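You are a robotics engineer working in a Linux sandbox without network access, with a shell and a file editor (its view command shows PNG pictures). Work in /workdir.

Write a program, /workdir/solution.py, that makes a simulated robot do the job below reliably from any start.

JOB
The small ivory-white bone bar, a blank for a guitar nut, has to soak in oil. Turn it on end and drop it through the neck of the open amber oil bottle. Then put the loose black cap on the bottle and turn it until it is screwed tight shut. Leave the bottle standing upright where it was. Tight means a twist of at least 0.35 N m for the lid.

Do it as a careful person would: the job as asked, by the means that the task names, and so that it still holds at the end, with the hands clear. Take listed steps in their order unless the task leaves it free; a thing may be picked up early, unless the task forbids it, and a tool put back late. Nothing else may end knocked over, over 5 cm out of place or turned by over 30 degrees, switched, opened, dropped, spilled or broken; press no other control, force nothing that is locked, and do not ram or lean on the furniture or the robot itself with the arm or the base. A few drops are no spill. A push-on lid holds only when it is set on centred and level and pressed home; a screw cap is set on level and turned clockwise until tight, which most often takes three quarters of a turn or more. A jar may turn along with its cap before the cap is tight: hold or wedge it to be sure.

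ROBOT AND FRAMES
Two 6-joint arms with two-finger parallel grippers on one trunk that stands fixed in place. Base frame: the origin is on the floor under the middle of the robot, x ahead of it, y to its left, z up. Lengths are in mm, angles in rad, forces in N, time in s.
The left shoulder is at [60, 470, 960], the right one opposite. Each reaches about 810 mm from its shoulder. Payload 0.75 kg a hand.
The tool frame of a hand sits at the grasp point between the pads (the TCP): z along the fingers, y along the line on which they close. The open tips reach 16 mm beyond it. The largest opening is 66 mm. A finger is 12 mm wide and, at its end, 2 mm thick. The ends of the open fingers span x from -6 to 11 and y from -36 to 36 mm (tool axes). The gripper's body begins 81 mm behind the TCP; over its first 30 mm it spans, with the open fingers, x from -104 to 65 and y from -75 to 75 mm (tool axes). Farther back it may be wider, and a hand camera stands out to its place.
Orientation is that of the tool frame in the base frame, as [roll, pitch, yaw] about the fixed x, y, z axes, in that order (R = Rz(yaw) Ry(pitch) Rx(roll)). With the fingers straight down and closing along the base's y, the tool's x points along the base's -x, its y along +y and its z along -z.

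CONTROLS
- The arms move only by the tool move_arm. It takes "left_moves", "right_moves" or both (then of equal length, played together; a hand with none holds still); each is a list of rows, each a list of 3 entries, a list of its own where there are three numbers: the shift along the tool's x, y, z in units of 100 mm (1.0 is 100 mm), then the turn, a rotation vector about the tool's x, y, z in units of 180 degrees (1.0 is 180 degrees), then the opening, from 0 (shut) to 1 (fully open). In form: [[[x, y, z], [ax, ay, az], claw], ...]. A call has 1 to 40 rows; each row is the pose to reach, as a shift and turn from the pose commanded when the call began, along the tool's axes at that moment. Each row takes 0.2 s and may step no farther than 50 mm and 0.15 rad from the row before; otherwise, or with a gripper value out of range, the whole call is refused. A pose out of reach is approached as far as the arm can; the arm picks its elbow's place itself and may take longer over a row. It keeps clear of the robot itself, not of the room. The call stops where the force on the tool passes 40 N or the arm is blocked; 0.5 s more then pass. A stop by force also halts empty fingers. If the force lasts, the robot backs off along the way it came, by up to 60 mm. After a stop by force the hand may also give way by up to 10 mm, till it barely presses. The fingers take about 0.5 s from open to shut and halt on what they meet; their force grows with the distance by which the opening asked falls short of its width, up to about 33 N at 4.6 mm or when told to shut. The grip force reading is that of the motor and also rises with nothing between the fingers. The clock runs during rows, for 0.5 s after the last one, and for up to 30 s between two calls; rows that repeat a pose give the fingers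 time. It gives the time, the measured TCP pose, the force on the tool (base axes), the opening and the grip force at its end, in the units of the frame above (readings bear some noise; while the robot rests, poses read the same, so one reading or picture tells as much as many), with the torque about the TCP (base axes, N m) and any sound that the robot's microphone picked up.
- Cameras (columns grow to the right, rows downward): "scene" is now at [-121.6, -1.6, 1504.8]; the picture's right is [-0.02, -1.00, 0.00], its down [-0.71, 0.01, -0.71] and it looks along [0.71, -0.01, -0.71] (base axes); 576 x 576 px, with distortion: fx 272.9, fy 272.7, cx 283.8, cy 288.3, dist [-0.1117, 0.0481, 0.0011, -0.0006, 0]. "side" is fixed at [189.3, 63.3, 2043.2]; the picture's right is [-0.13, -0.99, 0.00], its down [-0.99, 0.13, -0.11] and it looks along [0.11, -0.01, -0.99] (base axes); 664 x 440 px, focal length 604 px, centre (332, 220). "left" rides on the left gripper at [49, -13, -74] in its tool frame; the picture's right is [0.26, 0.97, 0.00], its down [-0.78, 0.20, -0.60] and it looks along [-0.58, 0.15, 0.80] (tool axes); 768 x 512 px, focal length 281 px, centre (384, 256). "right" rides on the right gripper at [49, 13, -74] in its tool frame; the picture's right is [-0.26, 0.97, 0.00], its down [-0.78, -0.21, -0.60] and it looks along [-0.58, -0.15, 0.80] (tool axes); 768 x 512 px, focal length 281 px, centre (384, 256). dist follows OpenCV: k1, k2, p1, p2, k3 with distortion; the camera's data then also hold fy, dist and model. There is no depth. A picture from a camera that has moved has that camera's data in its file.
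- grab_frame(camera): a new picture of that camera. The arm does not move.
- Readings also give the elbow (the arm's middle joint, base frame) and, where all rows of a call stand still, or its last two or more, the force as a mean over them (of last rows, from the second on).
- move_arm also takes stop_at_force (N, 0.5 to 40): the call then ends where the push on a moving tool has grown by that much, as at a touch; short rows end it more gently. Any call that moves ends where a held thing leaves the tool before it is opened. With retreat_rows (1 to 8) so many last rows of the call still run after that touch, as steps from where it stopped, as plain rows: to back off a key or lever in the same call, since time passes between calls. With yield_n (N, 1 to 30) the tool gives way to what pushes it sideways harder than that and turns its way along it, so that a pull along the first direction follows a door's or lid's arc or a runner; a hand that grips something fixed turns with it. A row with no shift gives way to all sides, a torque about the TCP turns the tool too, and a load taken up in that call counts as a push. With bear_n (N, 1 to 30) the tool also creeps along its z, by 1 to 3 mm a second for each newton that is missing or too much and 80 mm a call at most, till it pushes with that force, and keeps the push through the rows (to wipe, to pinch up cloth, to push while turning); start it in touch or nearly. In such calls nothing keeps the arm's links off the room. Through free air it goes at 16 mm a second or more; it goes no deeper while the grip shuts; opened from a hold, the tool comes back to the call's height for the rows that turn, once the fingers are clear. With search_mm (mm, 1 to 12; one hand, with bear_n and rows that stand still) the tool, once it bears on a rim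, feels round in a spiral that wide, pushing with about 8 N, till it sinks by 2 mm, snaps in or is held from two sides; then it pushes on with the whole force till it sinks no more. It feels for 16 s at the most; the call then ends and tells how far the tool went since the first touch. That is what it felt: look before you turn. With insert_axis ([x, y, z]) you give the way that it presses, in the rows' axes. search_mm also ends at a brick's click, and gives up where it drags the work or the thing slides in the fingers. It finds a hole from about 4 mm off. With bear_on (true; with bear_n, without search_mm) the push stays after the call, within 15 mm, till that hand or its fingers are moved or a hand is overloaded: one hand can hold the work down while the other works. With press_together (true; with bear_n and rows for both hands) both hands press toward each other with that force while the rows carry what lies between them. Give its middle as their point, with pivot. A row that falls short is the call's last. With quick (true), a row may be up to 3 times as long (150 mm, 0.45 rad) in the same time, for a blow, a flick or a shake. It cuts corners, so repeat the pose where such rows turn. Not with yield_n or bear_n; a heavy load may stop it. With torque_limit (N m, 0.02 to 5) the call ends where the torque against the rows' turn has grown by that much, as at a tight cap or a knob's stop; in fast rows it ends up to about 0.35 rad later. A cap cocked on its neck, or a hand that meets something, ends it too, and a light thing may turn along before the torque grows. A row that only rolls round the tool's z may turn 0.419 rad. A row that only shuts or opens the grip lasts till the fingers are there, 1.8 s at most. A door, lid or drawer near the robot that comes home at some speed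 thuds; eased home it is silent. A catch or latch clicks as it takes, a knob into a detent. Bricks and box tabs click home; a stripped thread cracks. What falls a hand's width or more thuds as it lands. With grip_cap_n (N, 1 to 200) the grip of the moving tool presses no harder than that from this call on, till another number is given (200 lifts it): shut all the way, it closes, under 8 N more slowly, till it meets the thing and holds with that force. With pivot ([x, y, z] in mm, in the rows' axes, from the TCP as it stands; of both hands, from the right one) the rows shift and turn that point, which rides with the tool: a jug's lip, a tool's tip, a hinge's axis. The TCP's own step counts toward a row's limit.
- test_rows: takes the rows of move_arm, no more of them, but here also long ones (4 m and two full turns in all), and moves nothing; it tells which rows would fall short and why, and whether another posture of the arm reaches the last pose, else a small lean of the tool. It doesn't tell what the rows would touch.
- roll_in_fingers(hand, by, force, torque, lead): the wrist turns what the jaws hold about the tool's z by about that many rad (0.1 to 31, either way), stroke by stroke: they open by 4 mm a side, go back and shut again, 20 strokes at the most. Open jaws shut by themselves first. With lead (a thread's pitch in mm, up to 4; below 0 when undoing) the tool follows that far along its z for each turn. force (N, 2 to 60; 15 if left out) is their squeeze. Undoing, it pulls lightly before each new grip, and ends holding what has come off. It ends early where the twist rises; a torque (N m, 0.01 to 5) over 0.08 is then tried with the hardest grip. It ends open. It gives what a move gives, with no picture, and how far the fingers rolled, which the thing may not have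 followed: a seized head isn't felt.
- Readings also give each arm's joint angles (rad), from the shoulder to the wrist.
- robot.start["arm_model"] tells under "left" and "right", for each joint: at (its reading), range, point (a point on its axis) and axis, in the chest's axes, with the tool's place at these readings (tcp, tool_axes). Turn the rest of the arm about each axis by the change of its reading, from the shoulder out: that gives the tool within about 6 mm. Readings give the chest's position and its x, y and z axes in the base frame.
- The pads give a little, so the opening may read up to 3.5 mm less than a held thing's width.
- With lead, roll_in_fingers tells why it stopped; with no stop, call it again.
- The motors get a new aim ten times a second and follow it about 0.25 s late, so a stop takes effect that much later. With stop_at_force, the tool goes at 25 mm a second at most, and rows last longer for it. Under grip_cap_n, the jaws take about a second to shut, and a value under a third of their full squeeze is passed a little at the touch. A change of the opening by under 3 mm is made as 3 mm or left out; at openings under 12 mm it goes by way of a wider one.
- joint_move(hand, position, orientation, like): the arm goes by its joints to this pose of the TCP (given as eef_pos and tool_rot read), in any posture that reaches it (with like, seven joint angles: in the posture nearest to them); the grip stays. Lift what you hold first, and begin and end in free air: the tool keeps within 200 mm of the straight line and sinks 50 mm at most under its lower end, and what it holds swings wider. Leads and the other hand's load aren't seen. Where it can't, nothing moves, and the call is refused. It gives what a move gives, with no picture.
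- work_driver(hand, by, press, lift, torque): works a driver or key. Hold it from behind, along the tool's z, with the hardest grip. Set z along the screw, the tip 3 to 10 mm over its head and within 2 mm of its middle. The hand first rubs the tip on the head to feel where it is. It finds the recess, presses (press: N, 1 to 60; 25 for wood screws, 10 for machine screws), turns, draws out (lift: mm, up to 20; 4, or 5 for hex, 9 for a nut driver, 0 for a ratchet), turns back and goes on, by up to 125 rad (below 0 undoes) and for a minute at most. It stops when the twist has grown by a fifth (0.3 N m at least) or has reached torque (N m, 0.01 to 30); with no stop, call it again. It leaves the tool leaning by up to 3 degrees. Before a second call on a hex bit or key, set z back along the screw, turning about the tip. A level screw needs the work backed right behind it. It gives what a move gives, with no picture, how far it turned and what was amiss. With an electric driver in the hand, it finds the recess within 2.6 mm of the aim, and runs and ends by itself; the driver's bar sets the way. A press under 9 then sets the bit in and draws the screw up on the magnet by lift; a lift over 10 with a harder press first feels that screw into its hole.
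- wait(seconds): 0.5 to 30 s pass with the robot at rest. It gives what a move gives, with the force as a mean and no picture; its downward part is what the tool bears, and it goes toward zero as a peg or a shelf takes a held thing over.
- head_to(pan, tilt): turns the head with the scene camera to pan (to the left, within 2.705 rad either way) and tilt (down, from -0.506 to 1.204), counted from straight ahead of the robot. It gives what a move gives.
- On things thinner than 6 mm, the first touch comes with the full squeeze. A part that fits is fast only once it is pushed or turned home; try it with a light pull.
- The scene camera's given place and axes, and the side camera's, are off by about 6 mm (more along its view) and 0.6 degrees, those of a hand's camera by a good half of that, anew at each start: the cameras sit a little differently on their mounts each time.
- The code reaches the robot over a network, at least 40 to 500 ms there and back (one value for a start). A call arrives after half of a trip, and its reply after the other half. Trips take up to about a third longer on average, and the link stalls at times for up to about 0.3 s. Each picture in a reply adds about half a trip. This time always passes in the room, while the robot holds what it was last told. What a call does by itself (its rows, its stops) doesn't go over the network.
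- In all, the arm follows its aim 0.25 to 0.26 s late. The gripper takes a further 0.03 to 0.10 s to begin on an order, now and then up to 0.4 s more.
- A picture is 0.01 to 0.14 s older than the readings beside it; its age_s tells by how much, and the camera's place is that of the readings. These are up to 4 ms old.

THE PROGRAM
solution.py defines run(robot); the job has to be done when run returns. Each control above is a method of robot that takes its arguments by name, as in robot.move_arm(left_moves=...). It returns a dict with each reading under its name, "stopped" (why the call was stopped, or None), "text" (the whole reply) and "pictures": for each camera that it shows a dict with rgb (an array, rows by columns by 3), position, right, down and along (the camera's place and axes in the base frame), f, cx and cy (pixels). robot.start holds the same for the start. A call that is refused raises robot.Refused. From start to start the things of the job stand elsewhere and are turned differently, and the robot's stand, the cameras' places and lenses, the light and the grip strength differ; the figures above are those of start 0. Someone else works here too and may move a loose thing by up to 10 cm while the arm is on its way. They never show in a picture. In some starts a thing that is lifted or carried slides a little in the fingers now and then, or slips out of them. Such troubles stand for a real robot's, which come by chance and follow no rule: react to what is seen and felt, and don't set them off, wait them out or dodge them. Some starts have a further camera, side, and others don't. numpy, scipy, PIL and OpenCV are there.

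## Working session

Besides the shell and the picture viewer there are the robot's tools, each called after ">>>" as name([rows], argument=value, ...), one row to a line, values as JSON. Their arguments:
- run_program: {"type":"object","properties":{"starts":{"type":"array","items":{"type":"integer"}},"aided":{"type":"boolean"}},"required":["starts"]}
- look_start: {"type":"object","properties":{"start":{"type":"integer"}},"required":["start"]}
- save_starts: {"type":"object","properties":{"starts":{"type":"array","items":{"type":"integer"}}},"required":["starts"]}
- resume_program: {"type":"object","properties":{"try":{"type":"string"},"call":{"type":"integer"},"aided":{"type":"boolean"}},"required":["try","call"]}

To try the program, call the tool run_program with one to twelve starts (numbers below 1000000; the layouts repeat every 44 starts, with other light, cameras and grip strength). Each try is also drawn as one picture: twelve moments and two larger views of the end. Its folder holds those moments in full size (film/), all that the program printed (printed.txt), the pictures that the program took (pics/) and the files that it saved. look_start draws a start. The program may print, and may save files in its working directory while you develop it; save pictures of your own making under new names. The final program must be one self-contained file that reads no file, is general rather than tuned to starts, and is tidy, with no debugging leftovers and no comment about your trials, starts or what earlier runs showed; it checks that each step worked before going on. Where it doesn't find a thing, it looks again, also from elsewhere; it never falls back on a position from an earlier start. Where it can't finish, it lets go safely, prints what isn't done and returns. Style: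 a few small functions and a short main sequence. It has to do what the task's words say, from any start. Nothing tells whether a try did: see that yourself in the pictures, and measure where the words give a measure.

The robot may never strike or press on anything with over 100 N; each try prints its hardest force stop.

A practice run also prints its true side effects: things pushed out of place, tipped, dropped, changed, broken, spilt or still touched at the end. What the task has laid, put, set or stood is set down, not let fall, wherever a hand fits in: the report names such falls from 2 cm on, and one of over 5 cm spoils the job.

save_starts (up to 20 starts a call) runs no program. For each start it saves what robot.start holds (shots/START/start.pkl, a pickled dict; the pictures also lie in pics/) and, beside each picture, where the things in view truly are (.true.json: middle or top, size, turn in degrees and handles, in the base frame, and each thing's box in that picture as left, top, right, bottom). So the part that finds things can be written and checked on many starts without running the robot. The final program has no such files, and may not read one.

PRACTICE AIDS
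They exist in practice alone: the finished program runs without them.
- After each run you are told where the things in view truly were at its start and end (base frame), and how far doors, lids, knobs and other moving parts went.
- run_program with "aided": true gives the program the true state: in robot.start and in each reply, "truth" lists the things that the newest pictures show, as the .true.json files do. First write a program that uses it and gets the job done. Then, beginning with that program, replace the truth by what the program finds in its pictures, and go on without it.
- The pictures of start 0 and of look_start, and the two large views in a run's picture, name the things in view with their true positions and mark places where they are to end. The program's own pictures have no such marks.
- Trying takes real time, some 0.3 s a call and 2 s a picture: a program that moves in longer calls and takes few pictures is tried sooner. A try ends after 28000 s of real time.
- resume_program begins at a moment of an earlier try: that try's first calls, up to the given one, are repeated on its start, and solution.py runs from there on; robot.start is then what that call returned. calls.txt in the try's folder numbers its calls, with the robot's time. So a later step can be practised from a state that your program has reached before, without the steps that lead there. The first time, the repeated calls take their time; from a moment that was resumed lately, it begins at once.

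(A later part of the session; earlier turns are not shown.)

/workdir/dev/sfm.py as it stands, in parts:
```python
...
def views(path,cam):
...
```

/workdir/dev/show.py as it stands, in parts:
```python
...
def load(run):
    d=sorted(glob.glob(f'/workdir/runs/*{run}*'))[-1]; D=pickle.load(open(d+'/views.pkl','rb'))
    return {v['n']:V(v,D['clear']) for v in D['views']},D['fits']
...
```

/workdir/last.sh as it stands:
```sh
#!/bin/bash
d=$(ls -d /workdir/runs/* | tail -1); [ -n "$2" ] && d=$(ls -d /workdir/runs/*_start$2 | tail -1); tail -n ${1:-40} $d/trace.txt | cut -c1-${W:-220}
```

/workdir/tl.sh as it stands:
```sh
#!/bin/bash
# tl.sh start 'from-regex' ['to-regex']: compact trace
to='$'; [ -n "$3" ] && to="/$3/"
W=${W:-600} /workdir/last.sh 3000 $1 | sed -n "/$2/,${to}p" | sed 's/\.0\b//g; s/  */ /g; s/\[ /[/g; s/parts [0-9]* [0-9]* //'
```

```bash
cd /workdir; cat src/f_plan.py; cat src/g_job.py
```

```text
# ---------------------------------------------------------------- choosing poses

def cheapest(options, what):
    best = min(options, key=lambda option: option[0], default=(np.inf,))
    if best[0] == np.inf:
        raise Failed(f"found no way to {what}")
    return best


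def posture(arm, T):
    """The handiest joint angles for T, after what they cost."""
    stretch = arm.stretch(T)
    cost = (max(stretch - 480, 0) ** 2 + max(270 - stretch, 0) ** 2) / 500 if stretch < 585 else np.inf
    return min(((cost + abs(q[3]) + 40 * max(0.3 - abs(q[4]), 0) + 30 * max(abs(q[3]) - 2.8, abs(q[5]) - 2.8, 0), q)
                for q in arm.postures(T)), key=lambda option: option[0], default=(np.inf, None))


def effort(arm, T, balls):
    """What it costs to come down to T: strain, and nearness to the bench and to the balls."""
    cost = posture(arm, T)[0]
    if cost == np.inf:
        return cost
    gap = min(clearance(shifted(T, height * Z), balls) for height in range(0, 150, 25))
    gap = min(gap, apply(T, BODY_CORNERS)[:, 2].min() - BENCH)
    return cost + max(25 - gap, 0) ** 2 / 20 if gap > 5 else np.inf


def pinch(point, heading, pitch, gap):
    """The tool pose with the fingertips round point, and their lowest corner gap above the bench."""
    R = aim(heading, pitch)
    position = point - R @ [2, 0, 12]
    position[2] = BENCH + gap + 16 * np.cos(pitch) + 6 * np.sin(pitch)
    return frame(R, position)


def bar_grasps(bar, arm):
    """Ways to take the bar by one end: cost, tool pose, and the pose of its other end in the tool.

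    With a skew, the fingers turn the bar as they shut.
    """
    middle = apply(bar.pose, Z * bar.patch[0] / 2)
    for end, pitch, skew in itertools.product((1, -1), np.arange(10, 55, 8) * DEG, np.arange(-3, 4) * 17 * DEG):
        along, hold = end * bar.pose[:3, 0], 13 - 4 * abs(skew)
        heading, point = np.arctan2(along[1], along[0]), middle - hold * along
        foot = frame(rot(Z, heading) @ rot(Y, -np.pi / 2), middle + 22 * along)
        yield (25 * skew ** 2 + 6 * abs(pitch - 0.6), pinch(point, heading + skew, pitch, 0),
               inv(pinch(point, heading, pitch, 0)) @ foot)


def cap_grasps(cap, arm):
    """Ways to take the cap: cost, tool pose, and the pose of its underside in the tool."""
    centre = cap.pose[:3, 3]
    for pitch, turn in itertools.product(np.arange(0, 60, 8) * DEG, np.arange(-6, 7) * 20 * DEG):
        heading = arm.bearing(centre) + turn
        T = pinch(centre + 3 * np.sin(pitch) * rot(Z, heading) @ X, heading, pitch, 3)
        yield 6 * pitch + abs(turn), T, inv(T) @ frame(rot(Z, heading), centre)


def bottle_grasp(arm, point, turn, pitch):
    return frame(aim(arm.bearing(point) + turn, pitch), np.r_[point[:2], BENCH + 60]) @ frame(p=-4 * Z)


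def over_mouth(bottle, turn, height):
    return frame(rot(Z, turn), bottle.pose[:3, 3] + (RIM + height) * Z)


def turn_over_mouth(arm, watcher, foot, bottle):
    """How best to turn a held thing over the bottle, so that the other hand sees it from the side: cost, turn."""
    sight = rot(Z, watcher.bearing(bottle.pose[:3, 3])) @ X
    poses = {turn: over_mouth(bottle, turn, 15) @ inv(foot) for turn in np.arange(24) * 15 * DEG}
    return min((posture(arm, T)[0] + 15 * (T[:3, 0] @ sight) ** 2 + 15 * (T[:3, 2] @ sight) ** 2, turn)
               for turn, T in poses.items())


def lookout(arm, point, heading=None):
    """Joint angles at which the hand's camera looks down at point, if possible along heading or against it."""
    options = []
    for turn, roll, pitch in itertools.product(np.arange(-3, 4) * 15 * DEG, (2.7, -2.7, np.pi), (1.05, 0.8)):
        way = arm.bearing(point) + turn
        R = aim(way, pitch, roll)
        for distance in (140, 190):
            cost, q = posture(arm, frame(R, point - distance * R[:, 2]))
            cost += abs(turn) + distance / 20 + (0 if heading is None else 30 * np.sin(way - heading) ** 2 - 20 * pitch)
            options.append((cost, q))
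    return cheapest(options, "look there")[1]


# ---------------------------------------------------------------- the two arms and the bench

# Stations of a hand, from its shoulder: bearing (degrees), radius, height, pitch and roll (degrees).
CALIBRATION_STATIONS = [(45, 400, 1100, 0, 0), (52, 490, 1100, 25, 0), (58, 490, 1100, 25, -85), (36, 490, 1100, 25, 85),
                        (45, 400, 1100, 0, 100), (45, 500, 1100, 20, 160)]
SEARCH_STATIONS = [(25, 560, 1125, 52, 160), (47, 590, 1125, 52, 160), (66, 560, 1125, 52, 160), (55, 440, 1125, 52, 160),
                   (40, 620, 1140, 65, 160)]


class Cell:
    """Both arms and what is known of the things on the bench."""

    def __init__(self, robot):
        self.arms = [Arm(robot, name) for name in ("left", "right")]
        self.bottle, self.bar, self.cap = self.things = [bottle_shape(), bar_shape(), cap_shape()]
        self.bench = self.home = None

    def other(self, arm):
        return self.arms[arm is self.arms[0]]

    def balls(self, but=None):
        return balls_of(*(thing for thing in self.things if thing is not but))

    def tour(self, stations):
        """Pictures from the stations, by one hand after the other."""
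        views = []
        for arm in self.arms:
            self.other(arm).park()
            for bearing, radius, height, pitch, roll in stations:
                heading = arm.sign * bearing * DEG
                position = np.r_[arm.shoulder[:2], height] + radius * rot(Z, heading) @ X
                T = frame(aim(heading, pitch * DEG, arm.sign * roll * DEG), position)
                arm.travel(min(arm.ik(T), key=lambda q: abs(q[3])))
                views.append(arm.look())
        self.arms[1].park()
        return views

    def survey(self):
        """Calibrates the arms, and finds the bench and the things on it."""
        views = self.tour(CALIBRATION_STATIONS + SEARCH_STATIONS)
        spots, counts = calibrate(self.arms, views)
        if min(counts) < 7:
            raise Failed("too little of the bench was seen to calibrate the arms")
        self.bench = bench_map(spots)
        for arm in self.arms:
            arm.clear = shrunk(np.any([view.pale for view in views if view.arm is arm], 0), 2)
        for thing in self.things:
            self.search(thing, views)

    def confirm(self, thing, views, pose):
        """Whether the views show the thing near pose; if so, that is its pose from now on."""
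        pose, score = settle(views, thing.parts, pose, ON_BENCH[thing is not self.bar:])
        if score > thing.least:
            thing.pose = pose
        return score > thing.least

    def search(self, thing, views):
        thing.pose = None
        return any(self.confirm(thing, views, pose) for pose in candidates(thing, views, self.bench))

    def on_bench(self, point, margin):
        i, j = ((point[:2] - MAP_ORIGIN) / MAP_STEP).astype(int)
        n = int(margin / MAP_STEP)
        return min(i, j) >= n and self.bench[j - n:j + n + 1, i - n:i + n + 1].all()

    def check(self, thing, arm):
        """Measures the thing anew from where the hand is. Returns the view."""
        for _ in range(2):
            view = arm.look()
            if self.confirm(thing, [view], thing.pose):
                return view
        raise Failed(f"the {thing.name} is no longer where it was")

    def look_around(self):
        """Finds all loose things anew."""
        views = self.tour(SEARCH_STATIONS)
        for thing in self.things:
            self.search(thing, views)

    def place_of(self, thing):
        if thing.pose is None:
            raise Failed(f"the {thing.name} was not found")
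        return thing.pose[:3, 3]


# ---------------------------------------------------------------- the bottle

def work_place(cell):
    """Where one hand can hold the bottle while the other comes straight down on it: the holder and the place."""
    now, balls, options = cell.place_of(cell.bottle), cell.balls(but=cell.bottle), []
    home = now if cell.home is None else cell.home
    for holder, x, y in itertools.product(cell.arms, range(270, 520, 15), range(-300, 301, 15)):
        place, turner = np.array([x, y, BENCH]), cell.other(holder)
        if cell.on_bench(place, 45):
            cost = posture(turner, frame(aim(turner.bearing(place), 0), place + (RIM + 15) * Z))[0]
            cost += sum(posture(holder, bottle_grasp(holder, point, 0, 1.3))[0] for point in (home, now, place))
            room = norm(balls[:, :2] - place[:2], axis=1).min()
            options.append((cost + norm(place - now) / 60 + max(130 - room, 0) ** 2 / 150, holder, place))
    return cheapest(options, "place the bottle for both hands")[1:]


def way_round(cell, start, end):
    """Points from start to end that keep the bottle on the bench and clear of the other things."""
    balls, options = cell.balls(but=cell.bottle), []
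    for dx, dy in itertools.product(range(-150, 151, 15), repeat=2):
        corner = (start + end) / 2 + [dx, dy, 0]
        points = np.r_[np.linspace(start, corner, 25), np.linspace(corner, end, 25)[1:]]
        gaps = (cdist(points[:, :2], balls[:, :2]) - balls[:, 3]).min(1) - 24
        if cell.on_bench(corner, 30):
            cost = norm(corner - start) + norm(end - corner) + (np.maximum(18 - gaps, 0) ** 2).sum()
            options.append((cost + np.hypot(dx, dy) / 50, points))
    return cheapest(options, "carry the bottle")[1]


def look_at_bottle(cell, arm):
    cell.other(arm).park()
    arm.travel(arm.raised(lookout(arm, cell.place_of(cell.bottle) + RIM * Z), HIGH))
    cell.check(cell.bottle, arm)


def hold_bottle(cell, holder, way, pitches):
    """Takes the bottle round its body, so that it can be carried along the way. Returns the grasp's turn and pitch."""
    balls, bottle = cell.balls(but=cell.bottle), cell.bottle
    _, turn, pitch = cheapest(((max(effort(holder, bottle_grasp(holder, point, turn, pitch), balls) for point in way[::6])
                                + 3 * abs(turn) - 10 * pitch, turn, pitch)
                               for turn in np.arange(-3, 4) * 0.2 for pitch in pitches), "hold the bottle")
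    look_at_bottle(cell, holder)
    T = bottle_grasp(holder, bottle.pose[:3, 3], turn, pitch)
    holder.travel(posture(holder, T @ frame(p=-55 * Z))[1])
    seen, score = settle([holder.look()], SHOULDER, bottle.pose, ON_BENCH[1:])
    if score < 0.25:
        raise Failed("the bottle is no longer where it was")
    holder.glide(T @ frame(p=apply(inv(T), seen[:3, 3]) * Y))
    if not 41 < holder.grip(0) < 52:
        raise Failed("the bottle is not in the fingers")
    return turn, pitch


def leave_bottle(holder):
    holder.let_go()
    holder.glide(holder.pose @ frame(p=-55 * Z), corrections=0)


def move_bottle(cell, holder, place):
    """Carries the bottle just above the bench and stands it at place."""
    way = way_round(cell, cell.place_of(cell.bottle), place)
    grasp = hold_bottle(cell, holder, way, (1.1, 1.2, 1.3))
    cell.home = way[0] if cell.home is None else cell.home
    poses = [shifted(bottle_grasp(holder, point, *grasp), 12 * Z) for point in way]
    try:
        holder.glide(shifted(holder.pose, 12 * Z), 4, corrections=1)
        holder.trace(poses[1:])
        tr('carried', holder.pose[:3, 3] - poses[-1][:3, 3], holder.width); holder.look()  #DEV
    finally:
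        holder.glide(shifted(holder.pose, (BENCH + 56 - holder.pose[2, 3]) * Z), 3, corrections=0)
        cell.bottle.pose = frame(p=np.r_[apply(holder.pose, 4 * Z)[:2], BENCH])
        leave_bottle(holder)


def bring_bottle(cell):
    """Sees to it that the bottle stands where both hands can work on it. Returns the hand that is to hold it."""
    holder, place = work_place(cell)
    tr('work place', holder.name, place)  #DEV
    if norm(place - cell.place_of(cell.bottle)) > 25:
        move_bottle(cell, holder, place)
    return holder


def return_bottle(cell):
    """Stands the bottle back where it was."""
    if cell.home is not None:
        holder = min(cell.arms, key=lambda arm: sum(posture(arm, bottle_grasp(arm, point, 0, 1.3))[0]
                                                    for point in (cell.home, cell.place_of(cell.bottle))))
        if norm(cell.place_of(cell.bottle) - cell.home) > 12:
            move_bottle(cell, holder, cell.home)
        look_at_bottle(cell, holder)
        if norm(cell.place_of(cell.bottle) - cell.home) > 12:
            raise Failed("the bottle is not back in its place")


# ---------------------------------------------------------------- the bar and the cap

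def choose_grasp(cell, thing, grasps):
    """The hand and the grasp that suit both the thing's place and the bottle's: hand, tool pose, foot."""
    cell.place_of(thing)
    balls, options, turns = cell.balls(but=thing), [], {}
    for arm in cell.arms:
        for cost, T, foot in grasps(thing, arm):
            cost += effort(arm, T, balls)
            if cost < np.inf:
                key = arm.name, round(foot[2, 2], 2)
                turns[key] = turns.get(key) or turn_over_mouth(arm, cell.other(arm), foot, cell.bottle)
                options.append((cost + turns[key][0], arm, T, foot))
    return cheapest(options, f"take the {thing.name}")[1:]


@contextmanager
def picked_up(cell, thing, grasps, widths):
    """Takes the thing and gives the hand and the thing's foot in it; lays it back if what follows fails."""
    (arm, T, foot), before = choose_grasp(cell, thing, grasps), thing.pose
    tr('pick', thing.name, arm.name, 'pitch %.0f' % (np.arccos(-T[2, 2]) / DEG))  #DEV
    cell.other(arm).park()
    arm.travel(posture(arm, shifted(T, 40 * Z))[1])
    cell.check(thing, arm)
    T = thing.pose @ inv(before) @ T
    arm.glide(shifted(T, 10 * Z), corrections=1)
    arm.glide(T, 4, corrections=2)
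    if not widths[0] < arm.grip(0) < widths[1]:
        raise Failed(f"the {thing.name} is not in the fingers")
    foot = frame(p=(inv(arm.pose) @ T @ foot - foot)[:3, 3] * [1, 0, 1]) @ foot
    try:
        arm.glide(shifted(T, 40 * Z), corrections=0)
        yield arm, foot
    except Failed:
        if arm.opening == 0 and arm.grip(0) > widths[0]:
            arm.glide(shifted(arm.pose, 25 * Z), corrections=0)
            cell.other(arm).park()
            arm.travel(posture(arm, shifted(T, 40 * Z))[1])
            arm.glide(shifted(T, 15 * Z), corrections=1)
            arm.glide(shifted(T, -2 * Z), 3, corrections=0)
        raise


def seen_in_fingers(view, arm, foot):
    """The held bar's foot in the tool as the view shows it."""
    pivot = frame(p=12 * Z)
    parts = [(apply(inv(pivot) @ foot, box((-4.5, 4.5), (-2.5, 2.5), (0, 44))), None)]
    pose, score = max((settle([view], parts, arm.pose @ pivot @ frame(rot(Y, tilt)), IN_FINGERS) for tilt in (0, -0.45, 0.45)),
                      key=lambda found: found[1])
    if score < 0.45 or arm.width < 2:
        raise Failed("the bar is not seen in the fingers")
    return inv(arm.pose) @ pose @ inv(pivot) @ foot


def drop_bar(cell):
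    """Turns the bar on end, lines it up under the other hand's camera, and lets it go inside the neck."""
    bring_bottle(cell)
    with picked_up(cell, cell.bar, bar_grasps, (2, 11)) as (arm, foot):
        watcher, bottle = cell.other(arm), cell.bottle
        turn = turn_over_mouth(arm, watcher, foot, bottle)[1]
        arm.travel(posture(arm, over_mouth(bottle, turn, 25) @ inv(foot))[1])
        watcher.travel(lookout(watcher, apply(bottle.pose, RIM * Z), turn + np.pi / 2))
        for height in (9, 9, 9, 9):
            foot, before = seen_in_fingers(cell.check(bottle, watcher), arm, foot), foot
            tr('bar in hand', (inv(before) @ foot)[:3, 3], rotvec(inv(before) @ foot) / DEG)  #DEV
            if norm((inv(over_mouth(bottle, turn, height)) @ arm.pose @ foot)[:3, 3] * [1, 1, 0.4]) < 2:
                break
            arm.glide(over_mouth(bottle, turn, height) @ inv(foot))
        arm.glide(over_mouth(bottle, turn, -15) @ inv(foot), 4, corrections=0)
        x, y, z = (inv(over_mouth(bottle, turn, 0)) @ arm.pose @ seen_in_fingers(watcher.look(), arm, foot))[:3, 3]
        tr('BAR AT', np.array([x, y, z]))  #DEV
        if np.hypot(x, y) > 9 or z > -6:
            raise Failed("the bar does not go into the neck")
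        arm.let_go(25)
    cell.things.remove(cell.bar)
    arm.glide(shifted(arm.pose, 35 * Z), corrections=0)


def cap_in_fingers(view, arm, foot):
    """How far the held cap has slid down, as the hand's own camera sees it."""
    pose, score = settle([view], [(cylinder(14, 0, 16), -2 * WARM)], arm.pose @ foot, np.eye(6)[5:])
    return (inv(arm.pose @ foot) @ pose)[2, 3]


def set_cap(cell):
    """Lowers the cap onto the neck; where it meets the rim, lifts it and tries again a little to one side."""
    bring_bottle(cell)
    with picked_up(cell, cell.cap, cap_grasps, (24, 29)) as (arm, foot):
        bottle = cell.bottle
        cap_in_fingers(arm.look(), arm, foot)  #DEV
        turn = turn_over_mouth(arm, cell.other(arm), foot, bottle)[1]
        arm.travel(posture(arm, over_mouth(bottle, turn, 22) @ inv(foot))[1])
        for k in range(24):
            if k % 4 == 0:
                arm.glide(over_mouth(bottle, turn, 22) @ inv(foot), corrections=0)
                cap_in_fingers(cell.check(bottle, arm), arm, foot)
            at_rim = shifted(over_mouth(bottle, turn, 0) @ inv(foot), 0.6 * np.sqrt(k) * rot(Z, 2.4 * k) @ X)
            arm.glide(shifted(at_rim, 4 * Z), 4, corrections=2)
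            arm.glide(shifted(at_rim, -10 * Z), 2, corrections=0)
            depth = at_rim[2, 3] - arm.pose[2, 3] - cap_in_fingers(arm.look(), arm, foot)
            tr('PECK', k, arm.pose[:3, 3] - at_rim[:3, 3], 'depth %.1f' % depth)  #DEV
            if depth > 5:
                break
        else:
            raise Failed("the cap does not go onto the neck")
        arm.let_go(45)
    cell.things.remove(cell.cap)
    bottle.parts = CAPPED
    arm.glide(shifted(arm.pose, 40 * Z), corrections=0)


def twist_tight(turner):
    """Turns on in small steps. Returns the twist that the cap then holds."""
    twists = [0, 0]
    while len(twists) < 16 and min(twists[-2:]) < 0.56:
        twists.append(turner.roll(0.05, 2, rest=3))
    tr('TWISTS', twists, turner.robot.last[('left' if turner.name == 'right' else 'right') + '_wrist_torque'])  #DEV
    return min(twists[-2:])


def screw_cap(cell):
    """One hand holds the bottle down on the bench while the other turns the cap, stroke by stroke, till it is tight."""
    holder = bring_bottle(cell)
    turner, bottle = cell.other(holder), cell.bottle
    hold_bottle(cell, holder, [cell.place_of(bottle)], [1.35])
    holder.glide(shifted(holder.pose, -6 * Z), 3, corrections=0)
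    R = aim(np.arctan2(-holder.pose[1, 2], -holder.pose[0, 2]), 0, -0.9)
    turner.opening = 40
    turner.travel(posture(turner, frame(R, bottle.pose[:3, 3] + (RIM + 40) * Z))[1])
    cell.check(bottle, turner)
    turner.glide(frame(R, bottle.pose[:3, 3] + (RIM + 8) * Z), 5)
    start, stiff = turner.q[5], False
    for _ in range(10):
        if not 24 < turner.grip(0) < 29:
            raise Failed("the cap is not between the fingers")
        if stiff and twist_tight(turner) > 0.45:
            break
        try:
            t = turner.roll(1.8 - turner.sign * (turner.q[5] - start), 18, torque_limit=0.3)
            stiff = False
        except Failed:
            stiff = True
        tr('stroke', turner.sign * (turner.q[5] - start), turner.pose[:3, 3], holder.pose[:3, 3])  #DEV
        turner.grip(40)
        turner.roll(turner.sign * (start - turner.command[5]), 10)
    else:
        raise Failed("the cap does not get tight")
    turner.grip(40)
    turner.look()  #DEV
    turner.glide(shifted(turner.pose, 40 * Z), corrections=0)
    turner.park()
    leave_bottle(holder)


# ---------------------------------------------------------------- the job

def withdraw(cell):
    """Opens both hands and takes them away, the higher one first."""
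    for arm in sorted(cell.arms, key=lambda arm: -arm.pose[2, 3]):
        with suppress(Failed):
            if norm(arm.q - PARK) > 0.2:
                arm.let_go()
                arm.glide(arm.pose @ frame(p=-50 * Z), corrections=0)
        with suppress(Failed):
            arm.park()


def run(robot):
    cell = Cell(robot)
    steps = [("find the things", Cell.survey), ("drop the bar into the bottle", drop_bar), ("put the cap on", set_cap),
             ("screw the cap tight", screw_cap), ("stand the bottle back", return_bottle)]
    for attempt in range(4):
        try:
            if attempt and cell.bench is not None:
                cell.look_around()
            while steps:
                steps[0][1](cell)
                steps.pop(0)
            break
        except Failed as failure:
            print(f"Could not {steps[0][0]}: {failure}.")
            tr('FAILED', failure)  #DEV
            withdraw(cell)
    withdraw(cell)
    print("Not done: " + ", ".join(name for name, _ in steps) + "." if steps else "Done.")
```

```bash
cd /workdir; cat dev/shim.py; cat dev/show.py; cat t5.py t6.py; ls runs | tail -12; ls dev cache
```

```text
# ---- dev shim
import pickle, os, time, traceback
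np.set_printoptions(precision=1, suppress=True, linewidth=220)
START = int(os.getcwd().split('start')[-1]); TR = open('trace.txt', 'w'); VIEWS = []; FITS = []
def tr(*a): print(*a, file=TR, flush=True)
class Rec:
    def __init__(s, robot): s.r = robot; s.start = robot.start; s.Refused = robot.Refused; s.n = 0; s.last = robot.start
    def __getattr__(s, n):
        def f(**k):
            o = getattr(s.r, n)(**k); s.n += 1
            if 'left_eef_pos' in o: s.last = o
            if n == 'grab_frame' and o.get('truth'):
                t = o['truth']; t = t['things'] if isinstance(t, dict) else t
                tr('   truth #%d' % s.n, *['%s %s y%s t%s' % (x['name'].split()[-1], x['centre'], x.get('yaw'), x.get('tilt')) for x in t if x['name'] in ('lid', 'bone nut blank', 'fretboard oil bottle')])
            if n not in ('move_arm', 'wait', 'grab_frame', 'joint_move') or o.get('stopped') or 'sound' in o['text'].lower() or any(x in k for x in ('bear_n', 'torque_limit')):
                tr('  #%d' % s.n, n, {a: b for a, b in k.items() if 'moves' not in a and a not in ('like', 'position', 'orientation')}, '|', ' '.join(l for l in o['text'].split('\n') if not l.startswith(('left_', 'right_', 'chest', 'head', 'time_s')))[:500])
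            return o
        return f
def _wrap(cls, name, fmt):
    old = getattr(cls, name)
    def new(s, *a, **k):
        n0 = s.robot.n
        try: return old(s, *a, **k)
        finally: tr('#%d(%d) %.0fs' % (s.robot.n, s.robot.n - n0, s.robot.last['time_s']), s.name[0], name, fmt(s, *a, **k))
    setattr(cls, name, new)
def _F(s): return 'F%s' % np.array(s.robot.last[s.name + '_wrist_force']).round()
_wrap(Arm, 'glide', lambda s, T, *a, **k: '%s err %s %.1fdeg wd%.0f %s' % (T[:3, 3], s.pose[:3, 3] - T[:3, 3], norm(rotvec(inv(T) @ s.pose)) / DEG, s.stretch(T), _F(s)))
_wrap(Arm, 'grip', lambda s, o, **k: '%s -> %s %sN' % (o, s.width, s.robot.last[s.name + '_gripper_force']))
_wrap(Arm, 'travel', lambda s, q: '%s q%s err %s' % (s.pose[:3, 3].round(), q, s.pose[:3, 3] - s.true_pose(q)[:3, 3]))
_send = Arm.send; SENDS = []
def _sd(s, commands, openings, **k):
    q = s.q
    try: return _send(s, commands, openings, **k)
    finally: SENDS.append((s.robot.n, s.name, q, np.array(commands), s.q, s.width))
Arm.send = _sd
_look = Arm.look
def _l(s):
    v = _look(s); v.n = s.robot.n; v.tool = s.pose; VIEWS.append(v); return v
Arm.look = _l
_settle = settle
def settle(views, parts, pose, freedoms):
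    P, sc = _settle(views, parts, pose, freedoms)
    if len(views) < 12:
        tr('   settle', [v.n for v in views], 'parts', len(parts), len(parts[0][0]), P[:3, 3], 'moved', P[:3, 3] - pose[:3, 3], '%.1fdeg' % (norm(rotvec(inv(pose) @ P)) / DEG), 'score %.2f' % sc)
        FITS.append(([v.n for v in views], parts, pose, P, freedoms, sc))
    return P, sc
_survey = Cell.survey
def _s(s):
    f = '/workdir/cache/%d.pkl' % START
    if CACHE and os.path.exists(f):
        for a in s.arms: a.park()
        xs, clear, s.bench, poses = pickle.load(open(f, 'rb'))
        for a, x, c in zip(s.arms, xs, clear): a.set_errors(x); a.clear = c
        for t, p in zip(s.things, poses): t.pose = p
    else:
        _survey(s); tr('cal med %.2f' % calibrate.med)
        pickle.dump((calibrate.x.reshape(2, -1), [a.clear for a in s.arms], s.bench, [t.pose for t in s.things]), open(f, 'wb'))
    for t in s.things: tr(t.name, None if t.pose is None else t.pose[:3, 3])
    s.n_survey = len(VIEWS); global CELL; CELL = s
Cell.survey = _s
_run = run
def run(robot):
    try: _run(Rec(robot))
    finally:
        out = [dict(n=v.n, name=v.arm.name, rgb=v.rgb.astype(np.uint8), T=v.T, K=v.K, tool=v.tool, q=v.q, read=v.read) for v in VIEWS]
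        pickle.dump(dict(views=out, fits=FITS, sends=SENDS, clear={v.arm.name: v.arm.clear for v in VIEWS}), open('views.pkl', 'wb'))
"""show.py run cols size n[:z]... : views with fits (blue start, red fit); n:z crops round the fits/tool"""
from off import *
import cv2,glob
g=load_src('a','b','c','d'); globals().update({k:v for k,v in g.items() if k[0]!='_'})
class V:
    project=View.project
    def __init__(s,d,clear=None):
        s.__dict__.update(d); s.eye=s.T[:3,3]; s.colour=np.log(cv2.GaussianBlur(s.rgb.astype(np.float32),(0,0),.6)+20); s.level=s.colour[...,1:].mean(2)
        s.arm=type('A',(),dict(clear=clear[s.name] if clear else None,name=s.name))
def load(run):
    d=sorted(glob.glob(f'/workdir/runs/*{run}*'))[-1]; D=pickle.load(open(d+'/views.pkl','rb'))
    return {v['n']:V(v,D['clear']) for v in D['views']},D['fits']
if __name__=='__main__':
    views,fits=load(sys.argv[1]); size=int(sys.argv[3]); ims=[]; c=None
    for a in sys.argv[4:]:
        n,*z=a.split(':'); v=views[int(n)]; big=cv2.resize(v.rgb,None,fx=4,fy=4,interpolation=cv2.INTER_CUBIC)
        for ns,parts,P0,P1,F,sc in fits:
            if v.n in ns:
                c=apply(P1,parts[-1][0].mean(0))
                for P,col in ((P0,(0,80,255)),(P1,(255,0,0))):
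                    for pts,_ in parts:
                        for u in (v.project(outline(v,apply(P,pts))[0][::2])+.5)*4-.5: cv2.circle(big,tuple(np.clip(u,-1e4,1e4).round().astype(int).tolist()),1 if z else 3,col,-1)
        if z:
            if len(z)>1: c=np.array(eval(z[1]),float) if z[1]!='t' else apply(v.tool,12*Z)
            u=(v.project(c)+.5)*4; k=float(z[0])*281*4/((c-v.eye)@v.T[:3,2])*2/size
            im=cv2.warpAffine(big,np.array([[k,0,u[0]-k*size/2],[0,k,u[1]-k*size/2]]),(size,size),flags=cv2.WARP_INVERSE_MAP|cv2.INTER_LINEAR)
        else:
            im=np.zeros((size,size,3),np.uint8); im[:size*2//3]=cv2.resize(big,(size,size*2//3),interpolation=cv2.INTER_AREA)
        cv2.putText(im,f'{v.n}{v.name[0]}',(2,14),0,.5,(0,255,0)); ims.append(im)
    sheet(ims,int(sys.argv[2]),'/workdir/pics/m.png')
import sys; sys.path.insert(0,'dev')
from off import *
g=load_src(); globals().update({k:v for k,v in g.items() if k[0]!='_'})
class R: pass
caps={}
for s in range(44):
    r=R(); r.start=pickle.load(open(f'shots/{s}/start.pkl','rb')); c=Cell(r); T=truth(s)
    cap=T['cap'][:2] if 'cap' in T else (540,-80) if s==28 else (460,-70)
    c.bottle.pose=frame(p=np.r_[T['bottle'][:2],900]); c.cap.pose=frame(p=np.r_[cap,900]); c.bar.pose=frame(rot(Z,T['bar'][3]*DEG),np.r_[T['bar'][:2],900])
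    ys=(cap[1]-210,cap[1]+350) if cap[0]<500 else (-430,cap[1]+210)
    c.bench=bench_map(box((252,748),ys)); t=time.time()
    try:
        h,p=work_place(c); out=f'{s} {h.name[0]} {p[:2]}'
        c.bottle.pose=frame(p=p)
        for th,gr in ((c.bar,bar_grasps),(c.cap,cap_grasps)):
            balls=c.balls(but=th); opts=[]; turns={}
            for arm in c.arms:
                for cost,G,foot in gr(th,arm):
                    k=cost+effort(arm,G,balls)
                    if k<np.inf:
                        key=arm.name,round(foot[2,2],2); turns[key]=turns.get(key) or turn_over_mouth(arm,c.other(arm),foot,c.bottle)
                        opts.append((k+turns[key][0],arm,G,cost,turns[key][0]))
            k,arm,G,c0,c1=cheapest(opts,th.name); sk=np.degrees(np.arcsin(abs(G[:3,1]@th.pose[:3,0]))) if th is c.bar else 0
            out+=f' {th.name} {arm.name[0]} {k:.0f}/{c1:.0f} p{np.degrees(np.arccos(-G[2,2])):.0f} s{sk:.0f} wd{arm.stretch(G):.0f}'; th.pose=None
        print(out.replace('.',''),end=' | ' if s%2==0 else '\n')
    except Failed as e: print(s,e)
print(time.time()-t)
import sys; sys.path.insert(0,'dev')
from show import *
AMBER=np.array([1,0,-1.])
models=dict(sh=[(np.r_[cylinder(23.8,70,80),cylinder(11.5,108)],2.5*AMBER)],body=[(np.r_[cylinder(23.8,0,80),cylinder(11.5,108)],4*AMBER)],un=[(np.r_[cylinder(23.8,0,80),cylinder(11.5,108)],None)])
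ims=[]
for run,n,p in (('012_start12',17,(559.5,155.4)),('017_start12',16,(559.5,155.4)),('017_start12',33,(300,-151)),('017_start12',187,(301,-151)),('017_start12',232,(555,158)),('015_start20',91,(384,-133.6))):
    views,_=load(run); v=views[n]; out=[]
    for k,m in models.items():
        P,sc=settle([v],m,frame(p=np.r_[p,900]),ON_BENCH[1:]); d=v.tool[:3,:3].T@(P[:3,3]-np.r_[p,900])
        out.append(f'{k} {d[1:]} {sc:.2f}/'+'/'.join('%.2f'%settle([v],m,frame(p=np.r_[p,900]+o*v.tool[:3,1]),ON_BENCH[1:])[1] for o in (-40,-20,20,40)))
    print(n,*out); ims.append(cv2.resize(np.clip((v.colour@AMBER)*150+60,0,255).astype(np.uint8),(330,220))[...,None].repeat(3,2))
sheet(ims,3,'pics/m.png')
014_start12
015_start12
015_start20
016_start12
017_start12
018_start12
019_start12
020_start12
021_start1
021_start12
021_start2
021_start20
cache:
1.pkl
12.pkl
2.pkl
20.pkl

dev:
base.py
e1.py
e2.py
e3.py
e4.py
fitarm.py
fric.py
kin.py
mont.py
off.py
sfm.py
shim.py
show.py
t_cal.py
x1.py
```

```bash
cd /workdir; W=260 ./tl.sh 1 'PECK' | tail -70
```

```text
 truth #249 blank [304, -150, 926] y-151 t90 bottle [307, -151, 964] y3 t0 lid [307, -151, 1026] y-114 t0
#250(1) 417s r travel [308. -113. 1118.] q[1. -0.3 1.9 0. 0.6 2.8] err [-2.1 0.2 -0.9]
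 truth #252 blank [304, -150, 926] y-151 t90 bottle [307, -151, 964] y3 t0 lid [307, -151, 1026] y-114 t0
#254(2) 422s r travel [531. -74. 1129.] q[0.7 0.3 1.3 -0. 0.4 2.8] err [-0.6 -1. -4.5]
 truth #256 blank [304, -150, 926] y-151 t90 bottle [307, -151, 964] y3 t0 lid [307, -151, 1026] y-114 t0
#258(2) 429s r travel [294. -474. 1161.] q[0. -0.3 1.6 0. 1.9 0. ] err [-0.5 -0.1 1.5]
 settle [222, 225, 228, 231, 235, 241, 245, 249, 252, 256] [716.6 267.6 900. ] moved [4.2 -6.8 0. ] 0.0deg score 0.15
 settle [222, 225, 228, 231, 235, 241, 245, 249, 252, 256] [300.6 -154.3 900. ] moved [-0.6 -2.3 0. ] 0.0deg score 0.87
work place left [300. -150. 900.]
#260(2) 439s l travel [256. -35. 1122.] q[1.2 0. 1.7 -0.1 0.3 2.7] err [0.8 0.9 2.4]
 truth #262 blank [304, -150, 926] y-151 t90 bottle [307, -151, 964] y3 t0 lid [307, -151, 1026] y-114 t0
 settle [262] [301.6 -155.2 900. ] moved [1. -0.8 0. ] 0.0deg score 0.97
#266(4) 450s l travel [279. -102. 972.] q[1.2 0.5 1.8 -0. -0.5 -0.1] err [-1.4 -0.9 -0.6]
 truth #268 blank [304, -150, 926] y-151 t90 bottle [307, -151, 964] y3 t0 lid [307, -151, 1026] y-114 t0
 settle [268] [299.8 -152.9 900. ] moved [-1.8 2.3 0. ] 0.0deg score 0.46
#270(2) 454s l glide [299.4 -151.8 960.9] err [0.8 -0.2 -0.4] 0.1deg wd473 F[-7. 18. 2.]
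#271(1) 458s l grip 0 -> 45.7 32.5N
#272(1) 459s l glide [300.5 -152.7 954. ] err [0.2 -1.2 6.1] 0.9deg wd474 F[-2. 4. 8.]
#275(3) 468s r travel [301. -155. 1068.] q[0.9 0.1 1.4 0. 1.6 -1.9] err [-0.5 -0.3 -0.3]
 truth #277 blank [305, -152, 926] y-79 t90 bottle [308, -153, 964] y3 t0 lid [308, -153, 1027] y-114 t0
 settle [277] [301.3 -155.2 900. ] moved [-0.3 0. 0. ] 0.0deg score 0.44
 truth #279 blank [305, -152, 926] y-79 t90 bottle [308, -153, 964] y3 t0 lid [308, -153, 1027] y-114 t0
 settle [279] [301.3 -155.2 900. ] moved [-0.3 0. 0. ] 0.0deg score 0.44
FAILED the bottle is no longer where it was
#281(1) 474s r grip 66 -> 66 0.1N
#282(1) 475s r glide [301.1 -155.5 1116.3] err [-1.4 -1.7 -1.8] 0.3deg wd533 F[-9. -12. -10.]
#284(2) 483s r travel [295. -475. 1160.] q[0. -0.3 1.6 0. 1.9 0. ] err [1. -1. 0.4]
#286(1) 486s l grip 66 -> 65.8 0.1N
#287(1) 488s l glide [284.7 -108.4 968.6] err [-0.6 -3.4 2.4] 0.7deg wd428 F[7. -17. -4.]
#290(3) 492s l travel [389. 21. 1113.] q[0. -0.3 1.6 0. 1.9 0. ] err [91.9 -443.4 -45.3]
#292(2) 496s l travel [373. -10. 1210.] q[0.4 0.1 1.4 -0. 0.7 2.8] err [-193.4 -247.1 86.9]
FAILED the left arm refused to move: row 1 steps farther than a row can; nothing moved
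#295(3) 503s l travel [293. 469. 1162.] q[0. -0.3 1.6 0. 1.9 0. ] err [-3.9 4. 4.5]
#298(3) 510s l travel [561. 243. 1139.] q[0.4 0.1 1.4 -0. 0.7 2.8] err [-5. 6. 16.5]
 truth #300 blank [305, -153, 926] y-158 t90 bottle [308, -154, 964] y3 t0 lid [308, -154, 1026] y-114 t0
#302(2) 514s l travel [460. 48. 1144.] q[0.8 0.3 1.3 0. 0.7 2.8] err [-2.5 5.2 20.2]
 truth #304 blank [305, -153, 926] y-158 t90 bottle [308, -154, 964] y3 t0 lid [308, -154, 1026] y-114 t0
#306(2) 518s l travel [288. -32. 1145.] q[1.2 0.1 1.4 0. 0.7 2.8] err [-0.6 4.5 19.7]
 truth #308 blank [305, -153, 926] y-158 t90 bottle [308, -154, 964] y3 t0 lid [308, -154, 1026] y-114 t0
#310(2) 523s l travel [309. 117. 1142.] q[1. -0.3 1.9 0. 0.6 2.8] err [-2.4 3.7 18.2]
 truth #312 blank [305, -153, 926] y-158 t90 bottle [308, -154, 964] y3 t0 lid [308, -154, 1026] y-114 t0
#314(2) 528s l travel [532. 83. 1158.] q[0.7 0.3 1.3 -0. 0.4 2.8] err [-4.3 5. 19.7]
 truth #316 blank [305, -153, 926] y-158 t90 bottle [308, -154, 964] y3 t0 lid [308, -154, 1026] y-114 t0
#319(3) 536s l travel [292. 469. 1163.] q[0. -0.3 1.6 0. 1.9 0. ] err [-5.1 3.9 5.3]
#321(2) 542s r travel [563. -238. 1118.] q[0.4 0.1 1.4 -0. 0.7 2.8] err [-0.9 -2.1 -2.6]
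 truth #323 blank [305, -153, 926] y-158 t90 bottle [308, -154, 964] y3 t0 lid [308, -154, 1026] y-114 t0
#325(2) 546s r travel [458. -43. 1115.] q[0.8 0.3 1.3 0. 0.7 2.8] err [-1.6 -0.9 -3.8]
 truth #327 blank [305, -153, 926] y-158 t90 bottle [308, -154, 964] y3 t0 lid [308, -154, 1026] y-114 t0
#328(1) 549s r travel [285. 37. 1116.] q[1.2 0.1 1.4 0. 0.7 2.8] err [-1.5 -0.7 -2.2]
 truth #330 blank [305, -153, 926] y-158 t90 bottle [308, -154, 964] y3 t0 lid [308, -154, 1026] y-114 t0
#331(1) 553s r travel [309. -113. 1120.] q[1. -0.3 1.9 0. 0.6 2.8] err [-1.3 -0.1 1. ]
 truth #333 blank [305, -153, 926] y-158 t90 bottle [308, -154, 964] y3 t0 lid [308, -154, 1026] y-114 t0
#335(2) 557s r travel [530. -73. 1130.] q[0.7 0.3 1.3 -0. 0.4 2.8] err [-1.5 -0.5 -3.3]
 truth #337 blank [305, -153, 926] y-158 t90 bottle [308, -154, 964] y3 t0 lid [308, -154, 1026] y-114 t0
#339(2) 564s r travel [296. -473. 1160.] q[0. -0.3 1.6 0. 1.9 0. ] err [1.9 0.7 0.1]
 settle [300, 304, 308, 312, 316, 323, 327, 330, 333, 337] [717. 272.8 900. ] moved [5.4 -12. 0. ] 0.0deg score 0.13
 settle [300, 304, 308, 312, 316, 323, 327, 330, 333, 337] [724.1 196.5 900. ] moved [10.9 9.2 0. ] 0.0deg score 0.11
 settle [300, 304, 308, 312, 316, 323, 327, 330, 333, 337] [302.1 -156.4 900. ] moved [-1.6 1.1 0. ] 0.0deg score 0.89
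work place left [300. -150. 900.]
#343(4) 580s l travel [253. -34. 1138.] q[1.2 0. 1.7 -0.1 0.3 -2.7] err [-3.7 3.6 18.3]
 truth #345 blank [305, -153, 926] y-158 t90 bottle [308, -154, 964] y3 t0 lid [308, -154, 1026] y-114 t0
 settle [345] [302.6 -157.2 900. ] moved [0.5 -0.7 0. ] 0.0deg score 0.97
#350(5) 591s l travel [323. -40. 1165.] q[1.2 0.5 1.8 -0. -0.5 -0.1] err [41.2 63.2 192.4]
 truth #352 blank [305, -153, 926] y-158 t90 bottle [308, -154, 964] y3 t0 lid [308, -154, 1026] y-114 t0
 settle [352] [299.9 -157.3 900. ] moved [-2.6 -0.2 0. ] 0.0deg score 0.40
#354(2) 597s l glide [298.8 -154.4 960.9] err [32.3 81.4 177.5] 67.3deg wd476 F[-9. 13. 0.]
FAILED a pose is out of the left arm's reach
#356(1) 600s l grip 66 -> 65.8 0.0N
#357(1) 601s l glide [314.2 -27.5 1149.5] err [4.2 -0.1 4. ] 0.8deg wd432 F[7. -15. -0.]
#360(3) 609s l travel [297. 465. 1154.] q[0. -0.3 1.6 0. 1.9 0. ] err [0.2 0.4 -3.7]
```

```bash
cd /workdir; cat > t7.py <<'E'
import pickle,sys,numpy as np,glob
np.set_printoptions(precision=2,suppress=True,linewidth=200)
d=sorted(glob.glob(f'runs/*{sys.argv[1]}'))[-1]
D=pickle.load(open(d+'/views.pkl','rb'))
for n,name,q0,cmds,q1,w in D['sends']:
    if int(sys.argv[2])<=n<=int(sys.argv[3]): print(n,name[0],len(cmds)-1,'q0',q0,'c0',cmds[0],'c1',cmds[-1],'q1',q1,w)
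E
python3 t7.py 021_start1 284 296; python3 t7.py 021_start1 344 352; sed -n 286,293p runs/021_start1/calls.txt | cut -c1-300; python3 -c "
import pickle;s=pickle.load(open('shots/1/start.pkl','rb'));print(s['arm_model']['left'])"
```

```text
284 r 12 q0 [ 0.35 -0.15  1.43  0.    1.85 -0.72] c0 [ 0.34 -0.18  1.44  0.01  1.85 -0.72] c1 [-0.   -0.36  1.58 -0.    1.9   0.  ] q1 [ 0.   -0.33  1.58 -0.01  1.9  -0.01] 66.0
285 l 1 q0 [ 1.22  0.64  1.53 -0.04 -0.4  -0.08] c0 [ 1.22  0.64  1.53 -0.04 -0.4  -0.08] c1 [ 1.22  0.63  1.53 -0.04 -0.4  -0.08] q1 [ 1.22  0.64  1.53 -0.05 -0.4  -0.07] 45.7
286 l 6 q0 [ 1.22  0.64  1.53 -0.05 -0.4  -0.07] c0 [ 1.22  0.63  1.53 -0.04 -0.4  -0.08] c1 [ 1.22  0.63  1.53 -0.04 -0.4  -0.08] q1 [ 1.22  0.64  1.52 -0.02 -0.4  -0.09] 65.8
287 l 6 q0 [ 1.22  0.64  1.52 -0.02 -0.4  -0.09] c0 [ 1.22  0.63  1.53 -0.04 -0.4  -0.08] c1 [ 1.22  0.45  1.76 -0.03 -0.49 -0.09] q1 [ 1.22  0.5   1.75 -0.   -0.49 -0.1 ] 65.8
288 l 8 q0 [ 1.22  0.5   1.75 -0.   -0.49 -0.1 ] c0 [ 1.22  0.45  1.76 -0.03 -0.49 -0.09] c1 [ 1.22  0.18  1.76 -0.03 -0.49 -0.09] q1 [ 1.22  0.21  1.76 -0.03 -0.5  -0.09] 65.8
289 l 20 q0 [ 1.22  0.21  1.76 -0.03 -0.5  -0.09] c0 [ 1.22  0.18  1.76 -0.03 -0.49 -0.09] c1 [ 0.06 -0.33  1.58  0.    1.79 -0.  ] q1 [ 0.98  0.1   1.74  0.14 -0.01 -0.23] 65.8
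290 l 1 q0 [ 0.98  0.1   1.74  0.14 -0.01 -0.23] c0 [ 0.06 -0.33  1.58  0.    1.79 -0.  ] c1 [-0.   -0.36  1.57  0.    1.9   0.  ] q1 [ 0.95  0.07  1.77  0.25  0.04 -0.28] 65.8
290 l 20 q0 [ 0.95  0.07  1.77  0.25  0.04 -0.28] c0 [-0.   -0.36  1.57  0.    1.9   0.  ] c1 [ 0.6  -0.11  1.69  0.15  0.73 -0.18] q1 [ 0.95  0.07  1.77  0.25  0.04 -0.28] 65.8
291 l 20 q0 [ 0.95  0.07  1.77  0.25  0.04 -0.28] c0 [ 0.6  -0.11  1.69  0.15  0.73 -0.18] c1 [0.61 0.11 1.53 0.08 0.45 1.73] q1 [ 0.96  0.07  1.77  0.36  0.02 -0.39] 65.8
292 l 9 q0 [ 0.96  0.07  1.77  0.36  0.02 -0.39] c0 [0.61 0.11 1.53 0.08 0.45 1.73] c1 [ 0.43  0.14  1.41 -0.    0.67  2.8 ] q1 [ 1.06  0.06  1.59  1.63 -0.16 -0.58] 65.8
292 l 20 q0 [ 1.06  0.06  1.59  1.63 -0.16 -0.58] c0 [ 0.43  0.14  1.41 -0.    0.67  2.8 ] c1 [ 0.98  0.07  1.56  1.43 -0.05 -0.15] q1 [ 1.06  0.06  1.59  1.63 -0.16 -0.58] 65.8
292 l 1 q0 [ 1.06  0.06  1.59  1.63 -0.16 -0.58] c0 [ 0.98  0.07  1.56  1.43 -0.05 -0.15] c1 [ 1.06  0.06  1.58  1.63 -0.15 -0.57] q1 [ 1.06  0.06  1.59  1.63 -0.16 -0.58] 65.8
293 l 20 q0 [ 1.06  0.06  1.59  1.63 -0.16 -0.58] c0 [ 1.06  0.06  1.58  1.63 -0.15 -0.57] c1 [ 0.09 -0.32  1.57  0.13  1.73 -0.05] q1 [ 0.05 -0.33  1.59  0.17  1.72 -0.07] 65.8
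294 l 3 q0 [ 0.05 -0.33  1.59  0.17  1.72 -0.07] c0 [ 0.09 -0.32  1.57  0.13  1.73 -0.05] c1 [-0.   -0.36  1.57 -0.    1.9   0.  ] q1 [-0.04 -0.36  1.59  0.04  1.9  -0.03] 65.8
295 l 1 q0 [-0.04 -0.36  1.59  0.04  1.9  -0.03] c0 [-0.   -0.36  1.57 -0.    1.9   0.  ] c1 [ 0.   -0.34  1.57 -0.    1.9   0.  ] q1 [-0.05 -0.36  1.59  0.04  1.9  -0.03] 65.8
296 l 20 q0 [-0.05 -0.36  1.59  0.04  1.9  -0.03] c0 [ 0.   -0.34  1.57 -0.    1.9   0.  ] c1 [0.36 0.06 1.44 0.   0.86 2.33] q1 [0.34 0.03 1.45 0.04 0.88 2.3 ] 65.8
346 l 2 q0 [ 1.23  0.02  1.67 -0.13  0.32 -2.7 ] c0 [ 1.22  0.04  1.68 -0.07  0.31 -2.75] c1 [ 1.22 -0.04  1.68 -0.07  0.31 -2.75] q1 [ 1.23 -0.03  1.67 -0.12  0.31 -2.7 ] 65.8
347 l 20 q0 [ 1.23 -0.03  1.67 -0.12  0.31 -2.7 ] c0 [ 1.22 -0.04  1.68 -0.07  0.31 -2.75] c1 [ 1.22  0.12  1.77 -0.05 -0.4  -0.31] q1 [ 1.23  0.01  1.7  -0.26  0.01 -1.47] 65.8
348 l 2 q0 [ 1.23  0.01  1.7  -0.26  0.01 -1.47] c0 [ 1.22  0.12  1.77 -0.05 -0.4  -0.31] c1 [ 1.22  0.14  1.78 -0.04 -0.47 -0.07] q1 [ 1.21  0.01  1.71 -1.13 -0.05 -0.35] 65.8
349 l 20 q0 [ 1.21  0.01  1.71 -1.13 -0.05 -0.35] c0 [ 1.22  0.14  1.78 -0.04 -0.47 -0.07] c1 [ 1.22  0.32  1.76 -0.38 -0.34 -0.16] q1 [ 1.22  0.01  1.72 -2.86 -0.07  1.13] 65.8
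350 l 5 q0 [ 1.22  0.01  1.72 -2.86 -0.07  1.13] c0 [ 1.22  0.32  1.76 -0.38 -0.34 -0.16] c1 [ 1.22  0.46  1.78 -0.04 -0.47 -0.07] q1 [ 1.08  0.09  1.69 -1.02 -0.13 -0.34] 65.8
286 485.8 s move_arm
287 487.6 s move_arm
288 489.8 s move_arm
289 491.5 s move_arm
290 492.3 s move_arm
291 493.8 s move_arm
292 496.2 s move_arm
293 501.3 s move_arm
{'at': [-0.00262, -0.33545, 0.0, 1.58528, 0.00105, 1.89979, -0.00297], 'range': [[-3.05433, 3.05433], [-1.81514, 1.22173], [0.0, 0.0], [0.03491, 3.10669], [-3.05433, 3.05433], [-1.8326, 2.19911], [-3.05433, 3.05433]], 'point': [[60.0, 470.0, -48.0], [60.0, 470.0, 0.0], [60.0, 470.0, 0.0], [17.5, 469.9, 302.9], [207.3, 470.4, 366.0], [302.2, 470.6, 397.5], [301.3, 470.5, 292.8]], 'axis': [[0.0, 0.0, -1.0], [-0.0026, 1.0, 0.0], [0.0, 0.0, 0.0], [-0.0026, 1.0, 0.0], [-0.9489, -0.0024, -0.3154], [-0.0022, 1.0, -0.001], [0.008, 0.001, 1.0]], 'slides': [False, False, False, False, False, False, False], 'tcp': [300.6, 470.4, 197.8], 'tool_axes': [[-1.0, -0.0001, 0.0072], [-0.0001, 1.0, -0.001], [-0.0072, -0.001, -1.0]]}
```

```bash
cd /workdir; for s in 12 20 2; do ./tl.sh $s 'PECK' | grep -A12 -m1 'work place' | grep -E 'settle|FAILED'; done; python3 dev/show.py 021_start1 4 330 277 277:45 262 262:45 268 268:70 352 245:60:'(301,-155,1010)'
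```

```text
 settle [101] [304.6 -148.5 900. ] moved [0.7 1.7 0. ] 0.0deg score 0.45
 settle [103] [304.8 -148.7 900. ] moved [0.9 1.5 0. ] 0.0deg score 0.45
FAILED the bottle is no longer where it was
 settle [173] [314. -155.4 900. ] moved [-1.7 -2.2 0. ] 0.0deg score 0.90
 settle [179] [314.1 -154.2 900. ] moved [0.1 1.1 0. ] 0.0deg score 0.35
 settle [204] [295.2 -147.3 900. ] moved [-1.1 -0.3 0. ] 0.0deg score 0.45
 settle [206] [295.2 -147.4 900. ] moved [-1.1 -0.3 0. ] 0.0deg score 0.44
FAILED the bottle is no longer where it wasTraceback (most recent call last):
  File "/workdir/dev/show.py", line 16, in <module>
    n,*z=a.split(':'); v=views[int(n)]; big=cv2.resize(v.rgb,None,fx=4,fy=4,interpolation=cv2.INTER_CUBIC)
                         ~~~~~^^^^^^^^
KeyError: 277
```

View /workdir/pics/m.png

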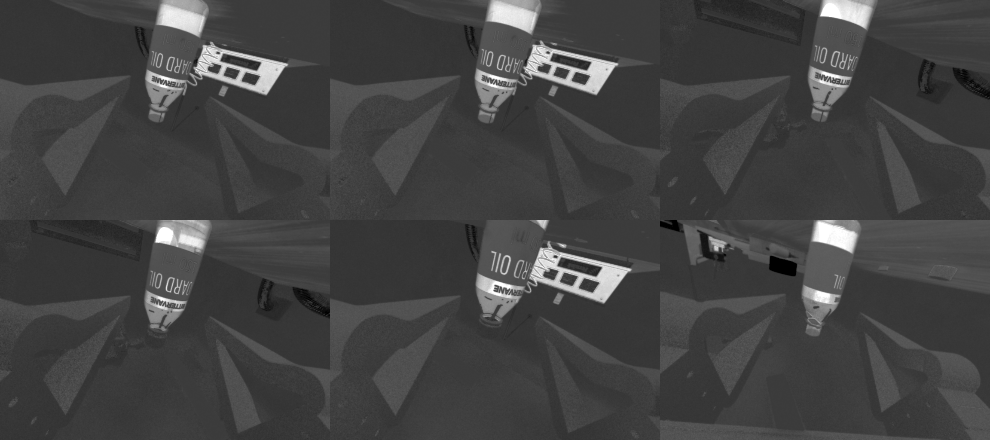

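```bash
cd /workdir; sed -i "s|d=sorted(glob.glob(f'/workdir/runs/\*{run}\*'))\[-1\]|d=sorted(glob.glob(f'/workdir/runs/*{run}'))[-1]|" dev/show.py; python3 dev/show.py 021_start1 3 330 277 277:45 262 262:45 268 245:60:'(301,-155,1010)'; cp pics/m.png pics/m1.png;  python3 dev/show.py 021_start12 3 330 101 101:45; cp pics/m.png pics/m2.png; python3 dev/show.py 021_start2 3 330 204:45; python3 -c "
import cv2,numpy as np
a,b,c=[cv2.imread('pics/%s.png'%n) for n in ('m1','m2','m')]
b[:,660:]=c[:,:330]; cv2.imwrite('pics/m.png',np.vstack([a,b]))"
```

```text
(no output)
```

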